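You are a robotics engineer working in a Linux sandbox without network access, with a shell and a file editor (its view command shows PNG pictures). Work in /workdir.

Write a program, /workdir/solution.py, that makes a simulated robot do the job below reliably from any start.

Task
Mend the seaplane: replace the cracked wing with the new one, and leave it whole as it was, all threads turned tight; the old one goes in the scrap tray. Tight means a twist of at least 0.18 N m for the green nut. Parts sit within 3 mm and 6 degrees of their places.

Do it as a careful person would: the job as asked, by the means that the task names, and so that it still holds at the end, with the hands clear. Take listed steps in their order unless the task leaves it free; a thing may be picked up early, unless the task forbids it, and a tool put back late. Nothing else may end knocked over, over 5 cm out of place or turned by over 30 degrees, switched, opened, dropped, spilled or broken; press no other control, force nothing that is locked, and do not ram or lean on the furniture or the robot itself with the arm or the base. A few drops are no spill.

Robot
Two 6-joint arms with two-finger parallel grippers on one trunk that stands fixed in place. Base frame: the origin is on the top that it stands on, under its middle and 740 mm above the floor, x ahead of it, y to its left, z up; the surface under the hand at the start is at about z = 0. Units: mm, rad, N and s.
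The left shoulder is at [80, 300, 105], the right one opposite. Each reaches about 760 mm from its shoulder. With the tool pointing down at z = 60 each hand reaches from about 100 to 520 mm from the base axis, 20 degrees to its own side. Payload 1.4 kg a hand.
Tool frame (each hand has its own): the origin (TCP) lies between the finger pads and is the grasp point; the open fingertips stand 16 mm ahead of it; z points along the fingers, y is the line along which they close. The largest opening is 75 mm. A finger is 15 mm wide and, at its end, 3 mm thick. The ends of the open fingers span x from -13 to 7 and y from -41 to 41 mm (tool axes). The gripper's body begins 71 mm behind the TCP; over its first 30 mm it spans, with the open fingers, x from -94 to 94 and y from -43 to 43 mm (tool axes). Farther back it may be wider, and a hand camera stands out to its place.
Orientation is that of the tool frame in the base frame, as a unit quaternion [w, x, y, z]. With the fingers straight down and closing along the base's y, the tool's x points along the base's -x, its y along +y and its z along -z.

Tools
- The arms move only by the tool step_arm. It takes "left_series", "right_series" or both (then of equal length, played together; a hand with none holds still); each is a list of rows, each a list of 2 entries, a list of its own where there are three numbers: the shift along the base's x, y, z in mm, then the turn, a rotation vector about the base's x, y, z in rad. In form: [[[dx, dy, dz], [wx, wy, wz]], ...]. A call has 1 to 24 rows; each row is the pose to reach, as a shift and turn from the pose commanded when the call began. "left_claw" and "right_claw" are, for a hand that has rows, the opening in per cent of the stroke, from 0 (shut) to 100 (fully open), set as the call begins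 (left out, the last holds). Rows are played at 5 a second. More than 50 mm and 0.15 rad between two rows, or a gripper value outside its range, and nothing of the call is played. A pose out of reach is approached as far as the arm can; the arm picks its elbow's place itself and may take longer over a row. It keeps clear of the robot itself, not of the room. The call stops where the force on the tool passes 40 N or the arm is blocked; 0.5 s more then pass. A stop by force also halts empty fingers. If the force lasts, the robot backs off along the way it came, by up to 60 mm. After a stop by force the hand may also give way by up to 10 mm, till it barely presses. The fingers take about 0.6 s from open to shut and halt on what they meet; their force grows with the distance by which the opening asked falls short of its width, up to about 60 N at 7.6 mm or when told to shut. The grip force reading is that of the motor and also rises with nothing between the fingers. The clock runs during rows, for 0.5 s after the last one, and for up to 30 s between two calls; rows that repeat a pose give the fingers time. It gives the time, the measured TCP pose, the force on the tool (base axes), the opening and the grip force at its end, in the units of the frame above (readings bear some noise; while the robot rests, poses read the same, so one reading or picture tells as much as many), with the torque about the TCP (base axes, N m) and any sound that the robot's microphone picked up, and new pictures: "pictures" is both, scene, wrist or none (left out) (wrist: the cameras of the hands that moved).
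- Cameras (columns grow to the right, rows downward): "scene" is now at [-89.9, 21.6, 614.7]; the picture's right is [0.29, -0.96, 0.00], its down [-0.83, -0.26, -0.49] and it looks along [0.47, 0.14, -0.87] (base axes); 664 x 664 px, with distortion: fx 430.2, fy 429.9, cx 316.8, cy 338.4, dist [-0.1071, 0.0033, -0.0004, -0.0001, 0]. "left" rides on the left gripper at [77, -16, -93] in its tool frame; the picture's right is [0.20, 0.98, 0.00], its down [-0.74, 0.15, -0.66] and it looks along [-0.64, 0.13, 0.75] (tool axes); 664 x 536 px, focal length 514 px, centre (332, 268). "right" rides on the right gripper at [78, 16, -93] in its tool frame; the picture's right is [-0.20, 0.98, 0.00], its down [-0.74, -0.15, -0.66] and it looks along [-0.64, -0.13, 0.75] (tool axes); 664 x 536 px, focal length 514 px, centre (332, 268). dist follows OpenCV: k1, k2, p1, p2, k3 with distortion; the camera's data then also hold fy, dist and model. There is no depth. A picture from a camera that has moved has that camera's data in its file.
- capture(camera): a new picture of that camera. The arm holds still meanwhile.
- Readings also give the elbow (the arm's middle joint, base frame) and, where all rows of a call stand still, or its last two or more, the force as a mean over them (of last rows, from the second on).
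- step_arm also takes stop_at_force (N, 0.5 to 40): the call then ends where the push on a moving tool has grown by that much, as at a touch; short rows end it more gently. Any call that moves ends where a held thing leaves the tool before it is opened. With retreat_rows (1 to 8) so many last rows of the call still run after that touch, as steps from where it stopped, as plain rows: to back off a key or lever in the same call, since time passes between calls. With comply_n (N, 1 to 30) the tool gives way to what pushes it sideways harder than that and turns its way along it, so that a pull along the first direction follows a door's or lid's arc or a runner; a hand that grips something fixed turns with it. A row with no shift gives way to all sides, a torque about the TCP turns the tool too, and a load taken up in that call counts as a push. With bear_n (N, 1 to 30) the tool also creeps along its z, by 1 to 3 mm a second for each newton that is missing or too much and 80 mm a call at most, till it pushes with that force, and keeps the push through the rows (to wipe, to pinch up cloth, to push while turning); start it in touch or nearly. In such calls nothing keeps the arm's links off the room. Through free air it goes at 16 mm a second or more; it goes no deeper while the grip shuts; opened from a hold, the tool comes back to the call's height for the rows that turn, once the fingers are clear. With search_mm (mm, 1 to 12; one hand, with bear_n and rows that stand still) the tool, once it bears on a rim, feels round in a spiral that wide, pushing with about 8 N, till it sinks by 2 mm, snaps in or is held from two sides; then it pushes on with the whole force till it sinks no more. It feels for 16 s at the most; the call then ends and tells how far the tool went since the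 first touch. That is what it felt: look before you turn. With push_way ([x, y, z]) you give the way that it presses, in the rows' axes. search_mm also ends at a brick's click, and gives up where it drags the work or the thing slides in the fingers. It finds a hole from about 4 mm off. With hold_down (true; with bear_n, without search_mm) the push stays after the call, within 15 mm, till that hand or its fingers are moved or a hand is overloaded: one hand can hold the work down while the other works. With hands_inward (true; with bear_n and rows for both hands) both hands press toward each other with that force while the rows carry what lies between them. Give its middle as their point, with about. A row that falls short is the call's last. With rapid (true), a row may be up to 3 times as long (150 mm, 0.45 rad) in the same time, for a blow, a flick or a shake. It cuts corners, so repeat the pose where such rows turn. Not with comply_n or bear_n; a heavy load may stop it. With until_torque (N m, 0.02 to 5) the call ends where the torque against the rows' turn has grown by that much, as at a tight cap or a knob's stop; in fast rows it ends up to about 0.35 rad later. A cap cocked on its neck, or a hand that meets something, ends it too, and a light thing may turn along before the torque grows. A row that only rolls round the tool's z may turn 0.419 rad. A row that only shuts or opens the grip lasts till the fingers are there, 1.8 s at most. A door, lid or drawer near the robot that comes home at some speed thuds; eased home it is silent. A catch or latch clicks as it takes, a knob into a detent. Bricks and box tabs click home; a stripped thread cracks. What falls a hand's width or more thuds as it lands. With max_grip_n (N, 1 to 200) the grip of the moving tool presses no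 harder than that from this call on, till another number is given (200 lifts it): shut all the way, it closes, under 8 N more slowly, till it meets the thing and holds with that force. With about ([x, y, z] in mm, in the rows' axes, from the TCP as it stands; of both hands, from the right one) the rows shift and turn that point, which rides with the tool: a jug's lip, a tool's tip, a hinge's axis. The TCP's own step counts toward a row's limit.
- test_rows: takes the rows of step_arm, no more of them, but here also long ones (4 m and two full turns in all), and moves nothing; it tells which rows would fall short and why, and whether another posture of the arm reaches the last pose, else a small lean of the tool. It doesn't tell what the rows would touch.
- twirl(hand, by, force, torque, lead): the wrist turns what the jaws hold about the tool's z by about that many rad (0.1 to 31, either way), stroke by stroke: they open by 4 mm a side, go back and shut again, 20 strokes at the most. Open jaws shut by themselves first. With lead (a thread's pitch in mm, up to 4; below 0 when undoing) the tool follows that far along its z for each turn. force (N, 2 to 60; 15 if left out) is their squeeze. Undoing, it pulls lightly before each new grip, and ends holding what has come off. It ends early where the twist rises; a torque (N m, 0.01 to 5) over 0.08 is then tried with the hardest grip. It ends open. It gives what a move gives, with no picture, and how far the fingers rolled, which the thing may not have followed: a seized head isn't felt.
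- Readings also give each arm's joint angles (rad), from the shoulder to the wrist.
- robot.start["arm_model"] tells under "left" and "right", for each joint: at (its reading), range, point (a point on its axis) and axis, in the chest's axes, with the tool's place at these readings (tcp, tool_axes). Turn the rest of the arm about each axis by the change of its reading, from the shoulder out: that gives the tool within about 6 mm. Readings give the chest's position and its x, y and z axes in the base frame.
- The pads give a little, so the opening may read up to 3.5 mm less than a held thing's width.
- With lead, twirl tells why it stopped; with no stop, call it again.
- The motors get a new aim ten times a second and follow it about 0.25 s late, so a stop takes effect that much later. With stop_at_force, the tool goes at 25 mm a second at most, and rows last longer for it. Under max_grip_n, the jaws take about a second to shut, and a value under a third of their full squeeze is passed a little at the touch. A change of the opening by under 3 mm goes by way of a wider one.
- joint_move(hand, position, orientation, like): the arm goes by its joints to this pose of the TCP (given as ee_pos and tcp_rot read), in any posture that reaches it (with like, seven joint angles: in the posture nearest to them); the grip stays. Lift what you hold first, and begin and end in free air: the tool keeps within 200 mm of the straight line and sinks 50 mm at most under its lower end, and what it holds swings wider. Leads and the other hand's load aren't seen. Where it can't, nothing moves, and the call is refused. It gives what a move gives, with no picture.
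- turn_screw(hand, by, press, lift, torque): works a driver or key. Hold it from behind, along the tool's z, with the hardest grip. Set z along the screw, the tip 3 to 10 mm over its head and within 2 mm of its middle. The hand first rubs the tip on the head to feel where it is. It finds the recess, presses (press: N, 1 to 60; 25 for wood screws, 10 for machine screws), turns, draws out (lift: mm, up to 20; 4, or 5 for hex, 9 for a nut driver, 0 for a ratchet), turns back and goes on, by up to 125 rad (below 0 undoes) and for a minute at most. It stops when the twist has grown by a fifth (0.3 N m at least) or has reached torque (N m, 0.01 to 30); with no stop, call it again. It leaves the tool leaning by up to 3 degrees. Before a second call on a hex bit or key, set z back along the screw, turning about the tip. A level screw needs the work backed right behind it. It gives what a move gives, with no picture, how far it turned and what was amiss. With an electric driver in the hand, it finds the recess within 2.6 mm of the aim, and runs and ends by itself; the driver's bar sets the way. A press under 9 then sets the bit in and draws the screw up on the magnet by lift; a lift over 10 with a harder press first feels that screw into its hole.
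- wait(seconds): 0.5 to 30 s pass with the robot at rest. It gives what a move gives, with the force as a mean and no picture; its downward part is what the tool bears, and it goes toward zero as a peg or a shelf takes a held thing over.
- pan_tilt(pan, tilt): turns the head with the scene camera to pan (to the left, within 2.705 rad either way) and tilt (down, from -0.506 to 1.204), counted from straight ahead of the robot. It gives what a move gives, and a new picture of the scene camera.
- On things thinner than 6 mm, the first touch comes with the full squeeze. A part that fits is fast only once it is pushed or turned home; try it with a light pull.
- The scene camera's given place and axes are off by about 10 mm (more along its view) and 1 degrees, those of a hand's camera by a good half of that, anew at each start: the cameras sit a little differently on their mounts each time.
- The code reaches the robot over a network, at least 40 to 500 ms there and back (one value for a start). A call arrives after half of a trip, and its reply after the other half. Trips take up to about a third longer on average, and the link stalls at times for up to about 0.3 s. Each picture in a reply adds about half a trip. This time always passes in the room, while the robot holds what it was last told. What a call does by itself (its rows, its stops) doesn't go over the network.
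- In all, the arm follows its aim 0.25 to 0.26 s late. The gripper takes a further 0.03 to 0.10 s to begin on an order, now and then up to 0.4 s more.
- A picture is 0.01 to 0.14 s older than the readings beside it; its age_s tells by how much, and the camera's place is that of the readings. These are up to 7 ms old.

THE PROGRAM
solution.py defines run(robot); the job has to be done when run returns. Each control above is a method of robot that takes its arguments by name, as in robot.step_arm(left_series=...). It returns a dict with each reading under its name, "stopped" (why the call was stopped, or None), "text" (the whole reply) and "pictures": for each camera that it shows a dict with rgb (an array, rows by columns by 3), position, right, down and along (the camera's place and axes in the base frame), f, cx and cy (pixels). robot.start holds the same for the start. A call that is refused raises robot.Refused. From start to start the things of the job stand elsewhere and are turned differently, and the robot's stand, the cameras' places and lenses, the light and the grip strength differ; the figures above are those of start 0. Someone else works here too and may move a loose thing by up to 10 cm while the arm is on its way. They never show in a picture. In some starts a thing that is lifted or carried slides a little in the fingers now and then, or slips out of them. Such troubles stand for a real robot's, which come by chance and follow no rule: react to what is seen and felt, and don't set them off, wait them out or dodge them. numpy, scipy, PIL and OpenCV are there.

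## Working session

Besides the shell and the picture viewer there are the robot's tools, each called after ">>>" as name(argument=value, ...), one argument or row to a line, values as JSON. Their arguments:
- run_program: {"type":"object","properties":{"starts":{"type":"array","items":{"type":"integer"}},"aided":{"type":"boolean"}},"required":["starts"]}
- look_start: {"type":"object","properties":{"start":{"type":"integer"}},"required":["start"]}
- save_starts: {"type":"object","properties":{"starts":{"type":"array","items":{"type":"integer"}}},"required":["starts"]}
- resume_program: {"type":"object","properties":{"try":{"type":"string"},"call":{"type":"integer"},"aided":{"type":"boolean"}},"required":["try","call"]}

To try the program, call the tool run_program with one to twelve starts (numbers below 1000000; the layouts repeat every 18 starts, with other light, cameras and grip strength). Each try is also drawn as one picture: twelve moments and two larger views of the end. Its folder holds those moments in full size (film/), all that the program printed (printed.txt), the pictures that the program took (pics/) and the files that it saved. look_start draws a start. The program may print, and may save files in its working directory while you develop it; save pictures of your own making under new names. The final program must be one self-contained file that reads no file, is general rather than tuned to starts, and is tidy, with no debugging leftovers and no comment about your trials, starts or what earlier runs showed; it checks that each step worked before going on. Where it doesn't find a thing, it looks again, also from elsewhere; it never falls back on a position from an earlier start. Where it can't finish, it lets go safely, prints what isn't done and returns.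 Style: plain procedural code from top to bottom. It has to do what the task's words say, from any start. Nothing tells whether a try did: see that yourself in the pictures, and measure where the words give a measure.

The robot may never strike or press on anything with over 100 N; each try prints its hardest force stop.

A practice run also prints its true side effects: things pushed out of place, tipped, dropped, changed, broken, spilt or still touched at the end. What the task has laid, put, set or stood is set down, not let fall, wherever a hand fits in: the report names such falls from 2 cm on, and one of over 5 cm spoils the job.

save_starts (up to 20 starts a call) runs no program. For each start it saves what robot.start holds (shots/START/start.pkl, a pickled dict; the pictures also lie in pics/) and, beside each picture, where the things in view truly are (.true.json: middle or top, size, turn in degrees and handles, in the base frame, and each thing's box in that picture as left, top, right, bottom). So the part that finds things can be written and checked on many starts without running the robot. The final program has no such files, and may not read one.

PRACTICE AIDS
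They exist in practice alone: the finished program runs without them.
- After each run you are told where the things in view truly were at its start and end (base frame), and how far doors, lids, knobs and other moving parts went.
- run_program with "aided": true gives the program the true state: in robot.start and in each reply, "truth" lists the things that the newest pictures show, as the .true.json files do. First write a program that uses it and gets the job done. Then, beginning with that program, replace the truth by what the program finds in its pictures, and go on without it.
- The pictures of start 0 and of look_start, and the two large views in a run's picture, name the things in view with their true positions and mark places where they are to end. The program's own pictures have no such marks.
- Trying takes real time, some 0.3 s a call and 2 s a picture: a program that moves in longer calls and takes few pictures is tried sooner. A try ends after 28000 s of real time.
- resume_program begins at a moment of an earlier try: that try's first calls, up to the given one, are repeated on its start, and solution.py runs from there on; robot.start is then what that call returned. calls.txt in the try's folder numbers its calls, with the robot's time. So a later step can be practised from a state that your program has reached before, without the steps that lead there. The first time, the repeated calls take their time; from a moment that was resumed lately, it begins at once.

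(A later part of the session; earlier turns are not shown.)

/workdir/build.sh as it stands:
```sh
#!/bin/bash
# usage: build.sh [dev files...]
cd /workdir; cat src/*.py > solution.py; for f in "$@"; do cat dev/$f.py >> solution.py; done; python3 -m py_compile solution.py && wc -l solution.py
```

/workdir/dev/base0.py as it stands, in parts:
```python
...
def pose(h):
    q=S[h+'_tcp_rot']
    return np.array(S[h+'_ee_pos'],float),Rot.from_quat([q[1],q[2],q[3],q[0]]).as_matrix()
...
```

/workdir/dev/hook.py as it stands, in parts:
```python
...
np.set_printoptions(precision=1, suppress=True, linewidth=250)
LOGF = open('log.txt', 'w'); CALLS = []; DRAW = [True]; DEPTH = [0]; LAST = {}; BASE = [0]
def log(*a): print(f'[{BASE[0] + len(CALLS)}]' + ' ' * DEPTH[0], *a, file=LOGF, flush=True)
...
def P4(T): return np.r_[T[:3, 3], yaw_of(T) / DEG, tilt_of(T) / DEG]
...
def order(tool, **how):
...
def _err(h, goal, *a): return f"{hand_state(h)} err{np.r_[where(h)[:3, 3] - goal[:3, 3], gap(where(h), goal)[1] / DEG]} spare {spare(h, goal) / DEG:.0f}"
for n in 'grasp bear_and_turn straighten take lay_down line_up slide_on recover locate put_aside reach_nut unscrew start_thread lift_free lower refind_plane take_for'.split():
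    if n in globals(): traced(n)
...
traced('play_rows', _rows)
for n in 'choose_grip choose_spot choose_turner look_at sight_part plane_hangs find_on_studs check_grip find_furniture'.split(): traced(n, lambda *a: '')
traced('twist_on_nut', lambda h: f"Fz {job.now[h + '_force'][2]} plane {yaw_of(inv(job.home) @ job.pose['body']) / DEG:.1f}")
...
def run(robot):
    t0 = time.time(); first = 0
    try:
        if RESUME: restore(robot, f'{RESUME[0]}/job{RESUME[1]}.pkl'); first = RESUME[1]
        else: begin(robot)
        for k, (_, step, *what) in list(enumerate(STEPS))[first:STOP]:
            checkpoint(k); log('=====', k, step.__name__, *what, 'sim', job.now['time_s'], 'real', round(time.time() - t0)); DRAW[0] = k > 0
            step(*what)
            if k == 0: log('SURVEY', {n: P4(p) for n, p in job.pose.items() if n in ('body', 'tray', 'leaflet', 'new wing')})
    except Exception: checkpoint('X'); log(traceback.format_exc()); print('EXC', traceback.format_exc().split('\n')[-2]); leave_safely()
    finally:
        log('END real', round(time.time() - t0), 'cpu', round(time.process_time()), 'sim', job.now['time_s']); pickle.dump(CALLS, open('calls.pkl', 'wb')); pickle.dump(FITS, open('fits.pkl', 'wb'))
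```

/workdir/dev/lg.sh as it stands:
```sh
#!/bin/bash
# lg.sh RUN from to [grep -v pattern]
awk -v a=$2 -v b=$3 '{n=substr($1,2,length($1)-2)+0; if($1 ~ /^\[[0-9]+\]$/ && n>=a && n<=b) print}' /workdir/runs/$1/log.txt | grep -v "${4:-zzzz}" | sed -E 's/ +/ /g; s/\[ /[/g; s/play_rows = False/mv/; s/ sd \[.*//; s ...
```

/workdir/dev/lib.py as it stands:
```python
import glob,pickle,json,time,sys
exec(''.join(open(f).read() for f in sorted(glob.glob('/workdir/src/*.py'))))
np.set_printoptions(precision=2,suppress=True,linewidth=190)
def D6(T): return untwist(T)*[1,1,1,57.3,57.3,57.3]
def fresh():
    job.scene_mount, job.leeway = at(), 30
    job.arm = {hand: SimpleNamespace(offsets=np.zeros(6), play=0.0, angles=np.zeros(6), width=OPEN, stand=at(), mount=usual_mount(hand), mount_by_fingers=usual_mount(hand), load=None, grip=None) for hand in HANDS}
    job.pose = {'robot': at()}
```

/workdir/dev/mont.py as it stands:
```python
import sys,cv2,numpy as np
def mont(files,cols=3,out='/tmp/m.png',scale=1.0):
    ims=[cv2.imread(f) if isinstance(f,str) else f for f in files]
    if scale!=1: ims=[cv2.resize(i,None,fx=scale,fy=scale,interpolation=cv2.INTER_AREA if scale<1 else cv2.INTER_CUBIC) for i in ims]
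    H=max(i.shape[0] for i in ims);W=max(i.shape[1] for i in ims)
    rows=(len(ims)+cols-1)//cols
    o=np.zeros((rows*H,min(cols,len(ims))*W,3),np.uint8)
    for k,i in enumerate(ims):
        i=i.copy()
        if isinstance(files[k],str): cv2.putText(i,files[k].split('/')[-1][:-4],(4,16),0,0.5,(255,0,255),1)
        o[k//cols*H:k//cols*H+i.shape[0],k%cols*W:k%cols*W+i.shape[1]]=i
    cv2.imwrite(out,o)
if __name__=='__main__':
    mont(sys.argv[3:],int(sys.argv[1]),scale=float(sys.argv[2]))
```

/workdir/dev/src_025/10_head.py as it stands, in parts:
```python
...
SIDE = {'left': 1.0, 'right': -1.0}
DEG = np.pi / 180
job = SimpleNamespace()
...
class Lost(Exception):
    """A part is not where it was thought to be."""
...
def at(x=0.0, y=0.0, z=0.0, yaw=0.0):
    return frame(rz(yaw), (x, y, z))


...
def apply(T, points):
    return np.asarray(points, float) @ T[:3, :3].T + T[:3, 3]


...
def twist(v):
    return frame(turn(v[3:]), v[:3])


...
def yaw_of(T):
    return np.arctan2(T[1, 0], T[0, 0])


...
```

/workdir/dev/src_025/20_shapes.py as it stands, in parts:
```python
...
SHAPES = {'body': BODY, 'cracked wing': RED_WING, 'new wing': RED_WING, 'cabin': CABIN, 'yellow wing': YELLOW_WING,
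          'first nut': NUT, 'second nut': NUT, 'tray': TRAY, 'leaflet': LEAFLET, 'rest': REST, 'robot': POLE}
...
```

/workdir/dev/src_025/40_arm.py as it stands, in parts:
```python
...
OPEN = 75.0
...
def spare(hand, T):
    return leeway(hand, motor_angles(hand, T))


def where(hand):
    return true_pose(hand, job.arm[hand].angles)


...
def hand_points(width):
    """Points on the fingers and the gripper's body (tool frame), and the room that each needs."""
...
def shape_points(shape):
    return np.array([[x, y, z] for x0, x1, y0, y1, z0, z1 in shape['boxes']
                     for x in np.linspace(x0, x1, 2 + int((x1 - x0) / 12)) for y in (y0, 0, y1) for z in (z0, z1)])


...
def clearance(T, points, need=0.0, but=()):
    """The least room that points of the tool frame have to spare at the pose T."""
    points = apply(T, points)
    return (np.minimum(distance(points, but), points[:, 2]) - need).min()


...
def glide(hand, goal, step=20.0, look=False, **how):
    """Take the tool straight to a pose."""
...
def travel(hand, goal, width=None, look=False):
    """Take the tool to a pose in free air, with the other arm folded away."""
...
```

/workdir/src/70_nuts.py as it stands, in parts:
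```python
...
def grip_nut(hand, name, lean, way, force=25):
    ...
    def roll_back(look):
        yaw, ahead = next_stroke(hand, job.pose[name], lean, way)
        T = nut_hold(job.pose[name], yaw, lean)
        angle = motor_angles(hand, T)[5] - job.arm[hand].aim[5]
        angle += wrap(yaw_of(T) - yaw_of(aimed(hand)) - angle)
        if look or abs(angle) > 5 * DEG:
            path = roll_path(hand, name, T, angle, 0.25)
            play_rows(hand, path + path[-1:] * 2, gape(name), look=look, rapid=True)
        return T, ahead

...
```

```bash
cd /workdir && sed -i "s/'grasp bear_and_turn straighten take/'fetch_out slide_plane grasp bear_and_turn straighten take/; s/'choose_grip choose_spot/'room_for choose_grip choose_spot/; s/checkpoint(k); log('====='/STEP[0] = k; checkpoint(k); log('====='/; s/^LOGF = open/STEP = [0]; LOGF = open/" dev/hook.py && cat > dev/drop.py <<'EOF'


# ---- dev: let parts fall on purpose, to practise the recovery
DROPPED = set(); RNG = []; P_DROP = {1: .3, 2: .3, 3: .3, 4: .3, 5: .3, 7: .3, 8: .5, 9: .35, 10: .5, 11: .5}
def maybe_drop(hand):
    if hand is None or STEP[0] in DROPPED: return hand
    if not RNG: RNG.append(np.random.default_rng(int(abs(job.home[0, 3] * 1000))))
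    rng = RNG[0]; DROPPED.add(STEP[0]); arm = job.arm[hand]; name = arm.load
    if rng.random() > P_DROP.get(STEP[0], 0): return hand
    pts, need = hand_points(OPEN); car = apply(arm.grip, shape_points(SHAPES[name])); P = where(hand) @ arm.grip
    for _ in range(200):
        a = rng.uniform(0, 6.28); p = job.pose['body'][:2, 3] + rng.uniform(30, 170) * np.array([np.cos(a), np.sin(a)])
        G = at(*p, rng.uniform(120, 175), yaw_of(P) + rng.normal(0, 0.5)) @ twist(np.r_[0, 0, 0, rng.normal(0, 0.15, 2), 0]); T = G @ inv(arm.grip)
        d = np.r_[rng.normal(0, 22, 2), 0]; T2 = at(*d) @ T
        if all(spare(hand, X) > 5 * DEG and clearance(X, pts, need, [name]) > 12 and clearance(X, car, 0, [name]) > 12 for X in (T, T2)) and p[0] > 140 and (SIDE[hand] * p[1] > -120): break
    else: return hand
    travel(hand, T); log('DROP', name, 'at', P4(inv(job.pose['body']) @ G)); w = arm.width
    job.pose[name] = G; arm.load = None; glide(hand, T2, 15.0, width=w + 20); order('wait', seconds=1.0); arm.load = name
    raise Lost(name)
_take, _unscrew = take, unscrew
def take(*a): return maybe_drop(_take(*a))
def unscrew(*a): return maybe_drop(_unscrew(*a))
EOF
./build.sh hook drop && sed -n 1,12p dev/t18.py | cut -c1-200
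```

```text
2164 solution.py
exec(open('/workdir/dev/lib.py').read())
for s in range(18):
    st=pickle.load(open(f'/workdir/shots/{s}/start.pkl','rb'));tr={t['name']:t for t in json.load(open(f'/workdir/shots/{s}/pics/000_scene.true.json'))['things']}
    begin(SimpleNamespace(start=st));t0=time.time()
    for h in HANDS: job.arm[h].stand=arm_errors(h,np.zeros(14))[1]
    T=lambda n,z,d=0:at(tr[n]['centre'][0]-8,tr[n]['centre'][1],z,(tr[n]['yaw']+d)*DEG)
    for n in job.on_plane: job.pose[n]=T('yellow wing',0)@PLACES[n]
    job.pose['tray']=T('scrap tray',0,90);job.pose['leaflet']=T('seaplane leaflet',0,90)@at(-96);job.pose['new wing']=T('new wing',19)
    o=[]
    for n in NUTS:
        h,l=choose_turner(n);o.append((h[0],round(l/DEG),[round(np.ptp(roll_range(h,level(job.pose[n],z),l))/DEG) for z in (137,150,157)]))
    def show(c): return None if c is None else (c[0][0],round(tilt_of(c[1])/DEG),round((c[1]@at(z=16))[0,3]))
```

>>> run_program(
  starts=[76,77,78,79,80,81,82,84],
  aided=true,
)

```text
start 76: the program ran to its end; ended at 792 s after 358 calls; force stops 0; side effects: none; picture: runs/026_start76/film.png
truly, at the start (base frame, mm): seaplane body middle [233.0, -64.0, 70.0], turned -126.0 degrees; new wing middle [189.0, 152.0, 19.0], turned 7.0 degrees; cabin block middle [206.0, -45.0, 100.0], turned -126.0 degrees; yellow wing middle [206.0, -45.0, 123.0], turned -126.0 degrees; green nut middle [226.0, -18.0, 136.0], turned -126.0 degrees; green nut middle [187.0, -71.0, 136.0], turned -126.0 degrees; cracked wing middle [206.0, -45.0, 77.0], turned -126.0 degrees; scrap top [305.0, -320.0, 4.0], turned -90.0 degrees; scrap tray middle [305.0, -320.0, 14.0], turned -90.0 degrees; wing rest middle [189.0, 152.0, 7.0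], turned -83.0 degrees; seaplane leaflet middle [606.0, -68.0, 133.0], turned -89.0 degrees
truly, at the end (base frame, mm): seaplane body middle [226.0, -61.0, 70.0], turned -121.0 degrees; new wing middle [189.0, 153.0, 19.0], turned 7.0 degrees; cabin block middle [398.0, 93.0, 18.0], turned 149.0 degrees; yellow wing middle [315.0, -442.0, 5.0], turned 179.0 degrees; green nut middle [255.0, 120.0, 8.0], turned 171.0 degrees; green nut middle [375.0, -203.0, 8.0], turned 149.0 degrees; cracked wing middle [312.0, -323.0, 9.0], turned 178.0 degrees; scrap top [305.0, -329.0, 4.0], turned -90.0 degrees; scrap tray middle [305.0, -329.0, 14.0], turned -90.0 degrees; wing rest middle [189.0, 152.0, 7.0], turned -83.0 degrees
EXC <run_path>.Stuck: there is no free spot for the cracked wing

start 77: the program ran to its end; ended at 1503 s after 654 calls; force stops 0; side effects: none; picture: runs/026_start77/film.png
truly, at the start (base frame, mm): seaplane body middle [333.0, -14.0, 70.0], turned -112.0 degrees; new wing middle [229.0, 175.0, 19.0], turned 2.0 degrees; cabin block middle [302.0, -1.0, 100.0], turned -112.0 degrees; yellow wing middle [302.0, -1.0, 123.0], turned -112.0 degrees; green nut middle [315.0, 29.0, 136.0], turned -112.0 degrees; green nut middle [290.0, -32.0, 136.0], turned -112.0 degrees; cracked wing middle [302.0, -1.0, 77.0], turned -112.0 degrees; scrap top [355.0, -270.0, 4.0], turned -90.0 degrees; scrap tray middle [355.0, -270.0, 14.0], turned -90.0 degrees; wing rest middle [229.0, 175.0, 7.0], turned -88.0 degrees; seaplane leaflet middle [625.0, 29.0, 133.0], turned -88.0 degrees
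truly, at the end (base frame, mm): seaplane body middle [341.0, -8.0, 70.0], turned -114.0 degrees; new wing middle [311.0, 5.0, 77.0], turned -114.0 degrees; cabin block middle [311.0, 5.0, 100.0], turned -114.0 degrees; yellow wing middle [310.0, 5.0, 123.0], turned -113.0 degrees; green nut middle [324.0, 35.0, 137.0], turned 62.0 degrees; green nut middle [-4.0, 97.0, 8.0], turned 162.0 degrees; cracked wing middle [362.0, -272.0, 9.0], turned 178.0 degrees; scrap top [355.0, -270.0, 4.0], turned -90.0 degrees; scrap tray middle [355.0, -270.0, 14.0], turned -90.0 degrees; wing rest middle [229.0, 175.0, 7.0], turned -88.0 degrees
EXC <run_path>.Stuck: the second nut was not found

start 78: the program ran to its end; ended at 1069 s after 497 calls; force stops 0; side effects: none; picture: runs/026_start78/film.png
truly, at the start (base frame, mm): seaplane body middle [251.0, 22.0, 70.0], turned -93.0 degrees; new wing middle [248.0, 197.0, 19.0], turned -21.0 degrees; cabin block middle [217.0, 24.0, 100.0], turned -93.0 degrees; yellow wing middle [217.0, 24.0, 123.0], turned -93.0 degrees; green nut middle [219.0, 57.0, 136.0], turned -93.0 degrees; green nut middle [215.0, -9.0, 136.0], turned -93.0 degrees; cracked wing middle [217.0, 24.0, 77.0], turned -93.0 degrees; scrap top [355.0, -270.0, 4.0], turned -90.0 degrees; scrap tray middle [355.0, -270.0, 14.0], turned -90.0 degrees; wing rest middle [248.0, 197.0, 7.0], turned -111.0 degrees; seaplane leaflet middle [642.0, -26.0, 133.0], turned -89.0 degrees
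truly, at the end (base frame, mm): seaplane body middle [249.0, 20.0, 70.0], turned -83.0 degrees; new wing middle [216.0, 15.0, 77.0], turned -82.0 degrees; cabin block middle [216.0, 16.0, 100.0], turned -82.0 degrees; yellow wing middle [299.0, 127.0, 13.0], turned -40.0 degrees; green nut middle [448.0, -143.0, 8.0], turned -151.0 degrees; green nut middle [369.0, -144.0, 8.0], turned -92.0 degrees; cracked wing middle [364.0, -267.0, 9.0], turned 179.0 degrees; scrap top [355.0, -270.0, 4.0], turned -90.0 degrees; scrap tray middle [355.0, -270.0, 14.0], turned -90.0 degrees; wing rest middle [248.0, 197.0, 7.0], turned -111.0 degrees
EXC <run_path>.Stuck: the yellow wing is out of reach

start 79: the program ran to its end; ended at 1589 s after 726 calls; force stops 0; side effects: none; picture: runs/026_start79/film.png
truly, at the start (base frame, mm): seaplane body middle [349.0, 31.0, 70.0], turned -63.0 degrees; new wing middle [294.0, 267.0, 19.0], turned -14.0 degrees; cabin block middle [319.0, 16.0, 100.0], turned -63.0 degrees; yellow wing middle [319.0, 16.0, 123.0], turned -63.0 degrees; green nut middle [304.0, 46.0, 136.0], turned -63.0 degrees; green nut middle [334.0, -13.0, 136.0], turned -63.0 degrees; cracked wing middle [319.0, 16.0, 77.0], turned -63.0 degrees; scrap top [355.0, -170.0, 4.0], turned -90.0 degrees; wing rest middle [294.0, 267.0, 7.0], turned -104.0 degrees; scrap tray middle [355.0, -170.0, 14.0], turned -90.0 degrees; seaplane leaflet middle [638.0, 88.0, 133.0], turned -89.0 degrees
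truly, at the end (base frame, mm): seaplane body middle [354.0, 45.0, 70.0], turned -70.0 degrees; new wing middle [323.0, 34.0, 77.0], turned -70.0 degrees; cabin block middle [323.0, 34.0, 100.0], turned 110.0 degrees; yellow wing middle [323.0, 34.0, 123.0], turned -69.0 degrees; green nut middle [311.0, 64.0, 137.0], turned 81.0 degrees; cracked wing middle [361.0, -170.0, 9.0], turned -1.0 degrees; scrap top [355.0, -170.0, 4.0], turned -90.0 degrees; wing rest middle [294.0, 267.0, 7.0], turned -104.0 degrees; scrap tray middle [355.0, -170.0, 14.0], turned -90.0 degrees
EXC <run_path>.Stuck: the second nut was not found

start 80: the program ran to its end; ended at 782 s after 315 calls; force stops 0; side effects: none; picture: runs/026_start80/film.png
truly, at the start (base frame, mm): seaplane body middle [279.0, -62.0, 70.0], turned -116.0 degrees; new wing middle [223.0, 144.0, 19.0], turned 6.0 degrees; cabin block middle [249.0, -47.0, 100.0], turned -116.0 degrees; yellow wing middle [249.0, -47.0, 123.0], turned -116.0 degrees; green nut middle [264.0, -18.0, 136.0], turned -116.0 degrees; green nut middle [234.0, -77.0, 136.0], turned -116.0 degrees; cracked wing middle [249.0, -47.0, 77.0], turned -116.0 degrees; scrap top [355.0, -270.0, 4.0], turned -90.0 degrees; scrap tray middle [355.0, -270.0, 14.0], turned -90.0 degrees; wing rest middle [223.0, 144.0, 7.0], turned -84.0 degrees; seaplane leaflet middle [615.0, 67.0, 133.0], turned -82.0 degrees
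truly, at the end (base frame, mm): seaplane body middle [275.0, -63.0, 70.0], turned -111.0 degrees; new wing middle [223.0, 144.0, 19.0], turned 6.0 degrees; cabin block middle [244.0, -51.0, 100.0], turned -111.0 degrees; yellow wing middle [244.0, -52.0, 123.0], turned -110.0 degrees; green nut middle [48.0, -37.0, 13.0], turned -129.0 degrees; green nut middle [348.0, 100.0, 13.0], turned -117.0 degrees; cracked wing middle [244.0, -51.0, 77.0], turned -111.0 degrees; scrap top [355.0, -270.0, 4.0], turned -90.0 degrees; scrap tray middle [355.0, -270.0, 14.0], turned -90.0 degrees; wing rest middle [223.0, 144.0, 7.0], turned -84.0 degrees
EXC <run_path>.Stuck: there is no free spot for the second nut

start 81: the program ran to its end; ended at 1183 s after 552 calls; force stops 0; side effects: none; picture: runs/026_start81/film.png
truly, at the start (base frame, mm): seaplane body middle [285.0, 0.0, 70.0], turned -76.0 degrees; new wing middle [325.0, 165.0, 19.0], turned 8.0 degrees; cabin block middle [253.0, -8.0, 100.0], turned -76.0 degrees; yellow wing middle [253.0, -8.0, 123.0], turned -76.0 degrees; green nut middle [245.0, 24.0, 136.0], turned -76.0 degrees; green nut middle [261.0, -40.0, 136.0], turned -76.0 degrees; cracked wing middle [253.0, -8.0, 77.0], turned -76.0 degrees; scrap top [355.0, -270.0, 4.0], turned -90.0 degrees; scrap tray middle [355.0, -270.0, 14.0], turned -90.0 degrees; wing rest middle [325.0, 165.0, 7.0], turned -82.0 degrees; seaplane leaflet middle [637.0, -55.0, 133.0], turned -90.0 degrees
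truly, at the end (base frame, mm): seaplane body middle [270.0, -9.0, 70.0], turned -57.0 degrees; new wing middle [242.0, -27.0, 77.0], turned -57.0 degrees; cabin block middle [242.0, -28.0, 100.0], turned -57.0 degrees; yellow wing middle [242.0, -27.0, 123.0], turned -57.0 degrees; green nut middle [267.0, 142.0, 11.0], turned 168.0 degrees; green nut middle [446.0, -161.0, 8.0], turned -60.0 degrees; cracked wing middle [365.0, -262.0, 9.0], turned 0.0 degrees; scrap top [355.0, -266.0, 4.0], turned -90.0 degrees; scrap tray middle [355.0, -266.0, 14.0], turned -90.0 degrees; wing rest middle [324.0, 165.0, 7.0], turned -83.0 degrees
EXC <run_path>.Stuck: the work on the first nut did not succeed

start 82: the program ran to its end; ended at 751 s after 337 calls; force stops 0; side effects: none; picture: runs/026_start82/film.png
truly, at the start (base frame, mm): seaplane body middle [210.0, 30.0, 70.0], turned -93.0 degrees; new wing middle [326.0, 206.0, 19.0], turned -18.0 degrees; cabin block middle [177.0, 32.0, 100.0], turned -93.0 degrees; yellow wing middle [177.0, 32.0, 123.0], turned -93.0 degrees; green nut middle [179.0, 65.0, 136.0], turned -93.0 degrees; green nut middle [175.0, -1.0, 136.0], turned -93.0 degrees; cracked wing middle [177.0, 32.0, 77.0], turned -93.0 degrees; scrap top [355.0, -270.0, 4.0], turned -90.0 degrees; scrap tray middle [355.0, -270.0, 14.0], turned -90.0 degrees; wing rest middle [326.0, 206.0, 7.0], turned -108.0 degrees; seaplane leaflet middle [604.0, 52.0, 133.0], turned -95.0 degrees
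truly, at the end (base frame, mm): seaplane body middle [210.0, 30.0, 70.0], turned -88.0 degrees; new wing middle [326.0, 206.0, 19.0], turned -18.0 degrees; cabin block middle [144.0, 479.0, 18.0], turned -150.0 degrees; yellow wing middle [324.0, 381.0, 5.0], turned -30.0 degrees; green nut middle [267.0, 322.0, 8.0], turned -30.0 degrees; green nut middle [427.0, 81.0, 8.0], turned -89.0 degrees; cracked wing middle [176.0, 29.0, 77.0], turned -88.0 degrees; scrap top [355.0, -270.0, 4.0], turned -90.0 degrees; scrap tray middle [355.0, -270.0, 14.0], turned -90.0 degrees; wing rest middle [326.0, 206.0, 7.0], turned -108.0 degrees
EXC <run_path>.Stuck: the cabin could not be laid down

start 84: the program ran to its end; ended at 1572 s after 667 calls; force stops 0; side effects: none; picture: runs/026_start84/film.png
truly, at the start (base frame, mm): seaplane body middle [197.0, 22.0, 70.0], turned -103.0 degrees; new wing middle [300.0, 247.0, 19.0], turned 9.0 degrees; cabin block middle [165.0, 29.0, 100.0], turned -103.0 degrees; yellow wing middle [165.0, 29.0, 123.0], turned -103.0 degrees; green nut middle [172.0, 62.0, 136.0], turned -103.0 degrees; green nut middle [157.0, -3.0, 136.0], turned -103.0 degrees; cracked wing middle [165.0, 29.0, 77.0], turned -103.0 degrees; scrap top [305.0, -220.0, 4.0], turned -90.0 degrees; wing rest middle [300.0, 247.0, 7.0], turned -81.0 degrees; scrap tray middle [305.0, -220.0, 14.0], turned -90.0 degrees; seaplane leaflet middle [564.0, 129.0, 133.0], turned -88.0 degrees
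truly, at the end (base frame, mm): seaplane body middle [195.0, 15.0, 70.0], turned -118.0 degrees; new wing middle [166.0, 30.0, 77.0], turned -118.0 degrees; cabin block middle [166.0, 30.0, 100.0], turned 62.0 degrees; yellow wing middle [166.0, 31.0, 123.0], turned -119.0 degrees; green nut middle [181.0, 60.0, 136.0], turned 75.0 degrees; green nut middle [151.0, 1.0, 136.0], turned -14.0 degrees; cracked wing middle [308.0, -220.0, 9.0], turned 179.0 degrees; scrap top [305.0, -220.0, 4.0], turned -90.0 degrees; wing rest middle [300.0, 247.0, 7.0], turned -81.0 degrees; scrap tray middle [305.0, -220.0, 14.0], turned -90.0 degrees; seaplane leaflet middle [564.0, 129.0, 133.0], turned -88.0 degrees
```

```bash
cd /workdir && cat > dev/story.sh <<'EOF'
#!/bin/bash
# story.sh RUN from to [name-filter]
grep -E "TRUTH|=====|RAISED|DROP|choose_|room_for|locate|recover|lay_down |fetch_out|!!|sight_part|close_on" /workdir/runs/$1/log.txt | awk -F'[][]' -v a=$2 -v b=$3 '$2>=a && $2<=b' | sed -E 's/ +/ /g; s/\[ /[/g' | grep -v -E "(take|take_for|grasp|line_up|slide_on|put_aside|start_thread|lay_down|unscrew|fetch_out|recover) RAISED" | grep -v -E "${4:-zzzz}" | uniq | cut -c1-${W:-150}
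EOF
chmod +x dev/story.sh; for s in 76 77 78 79 80 81 82 84; do echo "$s: $(grep -E "DROP|fetch_out [a-z]" runs/026_start$s/log.txt | sed -E 's/ +/ /g; s/ at \[.*//' | tr '\n' ' ')"; done; echo; dev/story.sh 026_start76 318 400; echo; dev/story.sh 026_start82 285 400
```

```text
76: [135] DROP first nut [263] DROP yellow wing [300] DROP cabin 
77: [303] DROP yellow wing [435] DROP yellow wing [629] DROP second nut 
78: [131] DROP first nut [396] DROP cabin [479] DROP yellow wing [487] fetch_out yellow wing [493] fetch_out yellow wing 
79: [393] DROP cabin [402] fetch_out cabin [517] DROP yellow wing [701] DROP second nut 
80: [145] DROP first nut [280] DROP second nut 
81: [139] DROP first nut [478] DROP first nut [487] fetch_out first nut 
82: [234] DROP second nut [285] DROP cabin 
84: [352] DROP cabin 

[324] TRUTH {'cabin bloc': [(398, 93, 18, 149, 0)]}
[324] sight_part = True 
[324] ===== 5 scrap cracked wing sim 728.0 real 799
[326] choose_grip = (right,[1.7 -0. 14. -0. 6. ]) 
[331] close_on = True r [195. -45.2 91.1 -119.6 6. ] F[0.2 -0.7 1.4] Mz 0.00 w47.4
[336] lay_down right [307.5 -317.5 9. 180. 0. ]
[337] TRUTH {'seaplane b': [(226, -61, 70, -121, 0)], 'cracked wi': [(311, -320, 60, 179, 7)]}
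[343] TRUTH {'cracked wi': [(313, -319, 57, 179, 1)]}
[343] choose_spot RAISED Stuck('there is no free spot for the cracked wing')
[344] TRUTH {'cracked wi': [(313, -319, 58, 179, 1)]}
[344] choose_spot RAISED Stuck('there is no free spot for the cracked wing')

[285] DROP cabin at [-25.8 135.8 164.6 -24. 5. ]
[287] recover cabin
[292] TRUTH {'seaplane b': [(210, 30, 70, -88, 0)], 'cabin bloc': [(272, 118, 32, -113, 161)], 'cracked wi': [(176, 29, 77, -88, 0)]}
[292] locate cabin ([293.5 57.9 164.6 -111.4 5. ])
[294] sight_part = True 
[294] choose_grip = (left,[0. 0. 13.5 -0. 0. ]) 
[295] sight_part = True 
[296] sight_part = True 
[301] close_on = True l [257.2 121.1 46.9 -113.4 19.4] F[-0.2 -0.7 -0.6] Mz -0.02 w41.7
[304] TRUTH {'cabin bloc': [(273, 119, 75, -113, 162)]}
[304] choose_spot = [410. 440. 18. -60. 0.] 
[304] lay_down left [410. 440. 18. -60. 0.] [0. 0. 0. 0. 0.]
[305] TRUTH {'cabin bloc': [(425, 443, 51, -60, 174)]}
[311] TRUTH {'cabin bloc': [(422, 440, 59, -60, 178)]}
[311] choose_spot = [470. 380. 18. -60. 0.] 
[311] lay_down left [470. 380. 18. -60. 0.] [0. 0. 0. 0. 0.]
[312] TRUTH {'cabin bloc': [(484, 381, 57, -60, 179)]}
[318] TRUTH {'cabin bloc': [(484, 380, 61, -60, 178)]}
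[318] choose_spot = [330. 460. 18. -30. 0.] 
[318] lay_down left [330. 460. 18. -30. 0.] [0. 0. 0. 0. 0.]
[319] TRUTH {'cabin bloc': [(344, 458, 58, -31, 178)]}
[325] TRUTH {'cabin bloc': [(344, 460, 63, -29, 179)]}
[325] choose_spot = [130. 480. 18. -150. 0.] 
[325] lay_down left [130. 480. 18. -150. 0.] [0. 0. 0. 0. 0.]
[326] TRUTH {'cabin bloc': [(148, 479, 62, -150, 179)]}
[333] TRUTH {'cabin bloc': [(144, 479, 18, -150, 180)]}
[333] sight_part = True 
```

```bash
cd /workdir && W=160 dev/lg.sh 026_start76 335 343 "TRUTH\|lower\|lay_down"; echo; W=160 dev/lg.sh 026_start82 294 310 "TRUTH\|lower\|lay_down\|sight_part\|look_at"; python3 dev/mont.py 2 0.8 $(ls runs/026_start76/f*.jpg | tail -2)
```

```text
[335] mv n5 r [194.4 -45.3 149.6 -119.9 5.5] F[-0.8 2.3 -1.1] Mz 0.02 w47.4 err[-0.1 -0.3 -1.5 0.7] spare 12
[336] mv n5 r [194.9 -44.7 166.5 -119.8 5.6] F[-0.2 -0.6 -1.7] Mz 0.01 w47.4 err[0.4 0.3 -1.6 0.6] spare 8
[337] mv n21 r [305.5 -317.7 67. 179.7 6. ] F[0.3 -0.5 0.5] Mz -0.04 w47.4 err[-0.7 -0.3 -1. 0.5] spare 32
[337] fit#254 n1 r26 119=0.84 d [1.9 0. 7.7 0.1 -6.8 0.4]
[337] check_grip = True 
[338] mv n5 r [306.6 -317.2 44.7 178.9 12.1] F[0.8 0.6 0.7] Mz 0.01 w47.4 err[-0.7 0.2 -0.7 0.7] spare 43
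[339] mv n5 r [306.8 -316.8 32.4 178.9 12.4] F[-0.3 -0.1 0.2] Mz -0.02 w47.4 err[-0.5 0.5 -1.1 0.6] spare 46
[340] mv n5 r [307.4 -317.2 21.7 178.8 12.4] F[2.3 0.2 2.3] Mz 0.02 w47.4 err[0. 0.2 0.2 0.6] spare 45
[341] mv n4 r [307.5 -317.4 21.1 178.8 12.4] F[-0.1 1.3 10.4] Mz -0.01 w47.4 err[0.1 0. 7.6 0.6] spare 44
[342] mv n5 r [306.7 -316.7 64.6 178.6 11.9] F[0.1 -0.3 -1.2] Mz -0.01 w47.4 err[-0.7 0.6 -1.5 0.6] spare 38
[342] put_aside right
[343] choose_spot RAISED Stuck('there is no free spot for the cracked wing')
[343] put_aside RAISED Stuck('there is no free spot for the cracked wing')
[343] Traceback (most recent call last):
[343] put_aside right

[294] mv n17 l [241.1 137.4 118.1 138.2 11.9] F[-0.1 -0.6 0.5] Mz 0.01 w74.5 err[1. 0.2 -0.5 0.3] spare 27
[294] fit#140 n1 r90 35=0.27 d [-0.7 6.9 3.5 1.4 0.2 -8.6]
[294] fit#141 n1 r22 37=0.28 d [-0.6 6.9 3.4 1.5 0.4 -8.6]
[294] fit#142 n1 r22 129=0.86 d [0. 12. 14.7 2.6 18.5 -16.9]
[294] fit#143 n1 r22 40=0.33 d [-0.6 0.8 -1.1 -0.2 -1.3 0.2]
[294] fit#144 n1 r22 49=0.42 d [-1. 3.2 -2.9 -1.5 3.4 6.2]
[294] fit#145 n1 r22 37=0.25 d [3.4 1.9 0.9 0.3 1.1 -7.5]
[294] fit#146 n1 r22 129=0.86 d [1.1 2.1 0.7 2.6 18.5 -16.9]
[294] fit#147 n1 r22 33=0.26 d [3.9 0.1 2.5 -0. -1.1 0.4]
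[294] fit#148 n1 r22 48=0.40 d [5.3 15.7 -9.6 -3.6 2.7 5.4]
[294] fit#149 n1 r22 37=0.28 d [3.9 5.5 3.5 1.2 0.4 -2.7]
[294] fit#150 n1 r22 129=0.86 d [4.2 10.5 14.7 1.7 18.6 -11. ]
[294] fit#151 n1 r22 25=0.22 d [-4.6 0.1 -1.4 0. 4.5 -0.1]
[294] fit#152 n1 r22 40=0.36 d [-2.4 7.4 -8.1 8.5 -10.9 -16.5]
[294] fit#153 n1 r22 29=0.22 d [3.8 3.3 2. 0.7 0.2 -2.9]
[294] fit#154 n1 r22 62=0.51 d [2.8 5.7 7. 1.7 18.5 -11.1]
[294] fit#155 n1 r22 32=0.22 d [6.4 4.6 4.2 -0.2 -0.7 -0.7]
[294] fit#156 n1 r22 29=0.28 d [-2.6 -3.3 -3.3 -19.8 4.2 -3.6]
[294] fit#157 n1 r22 28=0.24 d [0.3 -0.1 -0.7 -0.1 -1.4 0. ]
[294] fit#158 n1 r22 31=0.29 d [-6.1 1.2 0.8 -15.1 -2.6 -2.1]
[294] fit#159 n1 r22 30=0.25 d [-2.4 0.5 -0.1 0. 0.1 -1.5]
[294] fit#160 n1 r22 32=0.25 d [-5. -1.9 -3.2 3.6 5.6 -6.3]
[294] fit#161 n1 r22 25=0.25 d [4.2 0.2 -2.2 0.2 -1.5 -0.1]
[294] fit#162 n1 r22 27=0.27 d [1.8 6. -6.1 -6.1 -8.6 -10. ]
[294] fit#163 n1 r22 28=0.25 d [-1.3 0.7 -1.8 0. -1.3 0.1]
[294] fit#164 n1 r22 28=0.24 d [-1.2 1.9 -2.7 -0.7 -0.7 0.9]
[294] fit#165 n1 r22 34=0.24 d [3.9 2.9 1.1 -0.4 0.2 -1.7]
[294] fit#166 n1 r22 58=0.41 d [2.7 9.4 9.1 2.4 17.4 -16.1]
[294] fit#167 n1 r22 7=0.11 d [0.2 -2.9 1.3 -1. -0.2 0.1]
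[294] fit#168 n1 r22 14=0.23 d [4.4 0.9 2.2 1.1 -0.6 7.8]
[294] fit#169 n1 r22 2=0.06 d [-0. -0.3 -0.1 -2.4 -0. -0. ]
[294] fit#170 n1 r22 2=0.05 d [-1. -0.6 -0.3 0. -0.5 0.6]
[294] choose_grip = (left,[0. 0. 13.5 -0. 0. ]) 
[294] take_for cabin . 
[294] take cabin . 
[294] grasp cabin . 
[294] choose_grip = (left,[0. 0. 13.5 -0. 0. ]) 
[295] mv n23 l [256.5 117.4 95.6 -113.1 18.7] F[1.1 -0.6 0.6] Mz 0.03 w58.7 err[-0.6 -0.3 0.1 0.2] spare 27
[295] fit#171 n1 r44 91=0.83 d [-1.6 0.1 0.7 0.6 -0.7 -0.2]
[296] mv n4 l [257.5 121. 72. -113.2 19.1] F[-0.1 -0.1 0.8] Mz 0.01 w58.7 err[-0.3 1.4 0.8 0.4] spare 33
[296] fit#172 n1 r24 83=0.84 d [-0.3 -0.5 0.4 -0.1 -0.1 -0. ]
[297] mv n7 l [258.6 120.5 46.3 -113.3 19.2] F[-0.1 -1.2 1.2] Mz 0.00 w58.7 err[1.1 0.4 0.4 0.5] spare 34
[298] mv n1 l [256.4 120. 46.1 -113.5 19.8] F[-0.4 0.5 0.1] Mz 0.04 w58.7 err[-1.1 -0.2 0.2 0.4] spare 34
[299] mv n1 l [258.3 119.2 45.9 -113.2 19.8] F[1. -0.8 -0.1] Mz -0.01 w58.7 err[0.7 -0.9 -0. 0.3] spare 34
[300] mv n1 l [257.4 120.5 46.3 -113.3 19.6] F[3.2 -1.4 -0.1] Mz 0.02 w58.7 err[-0.1 0.4 0.4 0.1] spare 34
[301] mv n3 l [257.2 121.1 46.9 -113.4 19.4] F[-0.2 -0.7 -0.6] Mz -0.02 w41.7 err[-0.2 0.6 0.6 0.3] spare 34
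[301] close_on = True l [257.2 121.1 46.9 -113.4 19.4] F[-0.2 -0.7 -0.6] Mz -0.02 w41.7
[301] lift_free left cabin 45.00
[302] mv n2 l [256.6 122.5 54. -113.3 19. ] F[0.9 -2. -2.4] Mz 0.08 w41.7 err[-1.2 1.7 -1.9 0.6] spare 34
[303] mv n5 l [257.7 122.1 89.6 -113.5 19. ] F[-2.4 -0.5 -2.3] Mz 0.06 w41.7 err[-0.1 1.3 -2.3 0.6] spare 28
[303] put_aside left
[304] choose_spot = [410. 440. 18. -60. 0.] 
[305] mv n20 l [410.7 441.9 77.2 -60.1 0.5] F[-0.7 -0.6 -0.8] Mz -0.01 w41.7 err[0.9 1.7 -0.5 0.3] spare 21
[305] fit#173 n1 r27 44=0.45 d [-0.7 -0.1 -4.6 0.6 4. -0.2]
[305] fit#174 n1 r90 57=0.59 d [-1.1 -0.1 -5.7 0.2 5.7 -0. ]
[305] check_grip = True 
[306] mv n5 l [407.3 440.5 66.5 -60. 5.2] F[-0.9 -0.9 -0.8] Mz 0.05 w41.7 err[-2. -0.6 -2. 0.7] spare 24
[307] mv n5 l [408. 440.7 54.5 -60. 5.1] F[-0.8 0.1 -0.3] Mz 0.02 w41.7 err[-1.3 -0.4 -2. 0.6] spare 26
[308] mv n5 l [407.6 441.3 45.1 -60.1 5.4] F[0.5 0.5 0.5] Mz 0.06 w41.7 err[-1.8 0.2 0.6 0.3] spare 29
[309] mv n5 l [408.2 440.4 44. -60.2 5.9] F[1.5 0.4 7.6] Mz 0.03 w41.7 err[-1.2 -0.7 7.5 0.5] spare 30
[310] mv n5 l [406.8 440.1 85.6 -60. 6. ] F[-0.7 -0.4 -2.5] Mz 0.01 w41.7 err[-1.3 -0.2 -3.3 0.6] spare 19
```

```bash
cd /workdir && for d in runs/01[5-9]* runs/02[0356]*; do grep -E "play_rows RAISED Lost|look_at RAISED" $d/log.txt | sed -E "s/ +/ /g; s/RAISED Lost//; s/play_rows/SLIP/" | head -3 | tr '\n' ' ' | sed "s|^|${d#runs/}: |; s/$/\n/"; done | grep ":" | cut -c1-150; echo; dev/story.sh 026_start80 145 156 "choose_grip"; dev/story.sh 026_start80 280 320; dev/story.sh 026_start78 479 500
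```

```text
018_start0: [346] SLIP ('new wing') 
018_start1: [294] SLIP ('cabin') 
018_start7: [350] look_at ('cracked wing') 
019_start15: [380] SLIP ('cabin') [391] look_at ('cabin') [402] look_at ('cabin') 
020_start0: [354] SLIP ('cabin') 
020_start1: [272] SLIP ('yellow wing') 
020_start15: [293] SLIP ('cabin') [309] SLIP ('cabin') 
023_start4: [268] SLIP ('yellow wing') 
025_start59: [411] SLIP ('cabin') 
025_start61: [328] SLIP ('cracked wing') 
025_start62: [370] SLIP ('cabin') 
025_start66: [345] SLIP ('cabin') [354] look_at ('cabin') 
025_start72: [314] SLIP ('new wing') 
025_start73: [375] look_at ('first nut') 
025_start74: [525] look_at ('second nut') 
026_start78: [418] SLIP ('cabin') 
026_start79: [561] SLIP ('first nut') 
026_start81: [411] SLIP ('cabin') [498] look_at ('first nut') [505] look_at ('first nut') 

[145] DROP first nut at [-13.8 -90.6 132.2 -38.8 5.7]
[146] !! step_arm None | heard: thud
[147] recover first nut
[152] TRUTH {'green nut': [(48, -37, 13, -129, 90), (234, -75, 136, -115, 0)]}
[152] locate first nut ([164.9 8.9 132.2 -153.3 5.7])
[156] locate RAISED Stuck('the first nut was not found')
[156] recover first nut
[280] DROP second nut at [-13.2 32.9 170.9 -58.1 13.2]
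[282] recover second nut
[286] TRUTH {'green nut': [(48, -37, 13, -129, 90), (348, 98, 13, -98, 90)]}
[290] locate second nut ([274.2 -47. 170.9 -169.4 13.2])
[293] sight_part = True 
[293] choose_grip = (left,[18.8 -1.6 0. -95.9 90. ]) 
[294] sight_part = True 
[295] TRUTH {'yellow win': [(246, -51, 123, -112, 0)]}
[295] sight_part = True 
[297] close_on = True l [337.4 106.3 30.6 105. 5.4] F[2.2 -1.3 1.9] Mz 0.03 w15.8
[300] TRUTH {'green nut': [(48, -37, 13, -129, 90), (349, 100, 58, 144, 90)]}
[300] choose_spot RAISED Stuck('there is no free spot for the second nut')
[301] TRUTH {'green nut': [(48, -37, 13, -129, 90), (349, 99, 58, 144, 90)]}
[301] choose_spot RAISED Stuck('there is no free spot for the second nut')
[479] DROP yellow wing at [-85.5 112.9 126.8 73.2 2.7]
[481] recover yellow wing
[485] TRUTH {'new wing': [(216, 15, 77, -82, 0)], 'cabin bloc': [(216, 16, 100, -82, 180)], 'yellow win': [(299, 127, 13, -40, 21)]}
[485] locate yellow wing ([315.5 117.2 126.8 -9.2 2.7])
[487] sight_part = True 
[487] choose_grip = None 
[487] fetch_out yellow wing
[487] choose_grip = None 
[487] room_for RAISED Stuck('the yellow wing is out of reach')
[487] recover yellow wing
[491] locate yellow wing ([299.7 127.9 11.1 -39.4 20.5])
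[493] sight_part = True 
[493] choose_grip = None 
[493] fetch_out yellow wing
[493] choose_grip = None 
[493] room_for RAISED Stuck('the yellow wing is out of reach')
```

```bash
cd /workdir && dev/story.sh 026_start79 393 440 "sight_part|close_on" | cut -c1-130; dev/story.sh 026_start79 701 740 | cut -c1-130;  echo; dev/story.sh 026_start81 478 530 "sight_part = True" | cut -c1-130
```

```text
[393] DROP cabin at [22.4 121.1 159. -12.2 5.9]
[395] recover cabin
[399] TRUTH {'new wing': [(331, 2, 77, -49, 0)], 'cabin bloc': [(493, -30, 18, 168, 0)]}
[399] locate cabin ([434.5 53.7 159. -62.8 5.9])
[402] choose_grip = None 
[402] fetch_out cabin
[402] choose_grip = None 
[402] choose_grip = (right,[22. 0. 14.1 180. 30. ]) 
[402] choose_grip = None 
[402] choose_grip = (right,[5.5 0. 14.4 180. 24. ]) 
[402] choose_grip = (right,[-6.5 0. 14.4 180. 24. ]) 
[402] choose_grip = (left,[4.9 -0. 14.4 -0. 18. ]) 
[402] room_for = [296.7 46.3 -0. -70.5 0. ] 
[402] choose_grip = (left,[4.9 -0. 14.4 -0. 18. ]) 
[416] TRUTH {'seaplane b': [(337, 56, 70, -69, 0)], 'new wing': [(306, 44, 77, -69, 0)]}
[416] choose_grip = (right,[-6.5 0. 14.4 180. 24. ]) 
[426] choose_grip = (right,[-6.5 0. 14.4 180. 24. ]) 
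[436] TRUTH {'cabin bloc': [(491, -32, 62, 168, 1)]}
[436] choose_spot = [370. -300. 18. 0. 0.] 
[436] lay_down right [370. -300. 18. 0. 0.] [0. 0. 0. 0. 0.]
[437] TRUTH {'cabin bloc': [(376, -292, 60, -179, 2)]}
[701] DROP second nut at [58.8 25.2 160.9 -55.5 18.3]
[702] !! step_arm None | heard: thud
[703] recover second nut
[707] TRUTH {'green nut': [(311, 64, 137, 81, 0), (494, 101, 13, 61, 90)]}
[709] TRUTH {'green nut': [(311, 64, 137, 81, 0)]}
[711] locate second nut ([363.5 -21.8 160.9 -125.5 18.3])
[716] locate RAISED Stuck('the second nut was not found')
[716] recover second nut
[718] TRUTH {'green nut': [(311, 64, 137, 81, 0), (494, 101, 13, 61, 90)]}
[719] TRUTH {'green nut': [(311, 64, 137, 81, 0)]}
[721] locate second nut ()
[726] locate RAISED Stuck('the second nut was not found')

[478] DROP first nut at [-48.9 116.9 139.2 68.6 5. ]
[479] !! step_arm None | heard: thud
[480] recover first nut
[484] TRUTH {'green nut': [(267, 142, 11, 168, 167), (446, -161, 8, -60, 0)], 'wing rest': [(324, 165, 7, -83, 0)]}
[484] locate first nut ([329.2 86.4 139.2 11.1 5. ])
[486] sight_part = False 
[487] choose_grip = None 
[487] fetch_out first nut
[487] choose_grip = None 
[487] choose_grip = (left,[20.7 -3.3 0. -96.1 90. ]) 
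[487] choose_grip = (left,[-4.9 0. 14.4 180. 18. ]) 
[487] room_for = [229.9 -32.8 -0. -57.6 0. ] 
[487] choose_grip = (left,[-4.9 0. 14.4 180. 18. ]) 
[491] close_on = True l [254.2 -13.7 137.5 123. 17.9] F[-0.4 0.2 -0.1] Mz -0.02 w47.2
[496] TRUTH {'seaplane b': [(270, -9, 70, -57, 0)], 'new wing': [(242, -27, 77, -57, 0)], 'cabin bloc': [(242, -28, 100, -57, 0)],
[496] choose_grip = (left,[20.7 -3.3 0. -96.1 90. ]) 
[498] sight_part = False 
[498] look_at RAISED Lost('first nut')
[498] recover first nut
[502] locate first nut ([267. 144.7 15. 2.9 68. ])
[504] choose_grip = (left,[20.7 -4.2 0. -98.5 90. ]) 
[505] sight_part = False 
[505] look_at RAISED Lost('first nut')
[505] recover first nut
[509] locate first nut ([270.3 145.7 10.6 9.3 71.1])
[511] choose_grip = (left,[18.7 -8.6 0. 63.9 90. ]) 
[512] look_at RAISED Lost('first nut')
[512] recover first nut
[517] locate first nut ([270.1 147.4 15.6 -4.6 73.6])
[519] choose_grip = (left,[20.7 -3.8 0. -97.6 90. ]) 
[520] sight_part = False 
[520] look_at RAISED Lost('first nut')
[520] recover first nut
[524] locate first nut ([269.9 146.3 11.3 14.8 75.8])
[526] choose_grip = (left,[16.1 -12.1 0. -127. 90. ]) 
[527] look_at RAISED Lost('first nut')
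[527] recover first nut
```

```bash
cd /workdir && python3 dev/mont.py 3 0.65 $(ls runs/026_start79/pics/*scene.png | tail -4 | head -2) $(ls runs/026_start81/pics/*left.png | tail -1)
```

```text
(no output)
```

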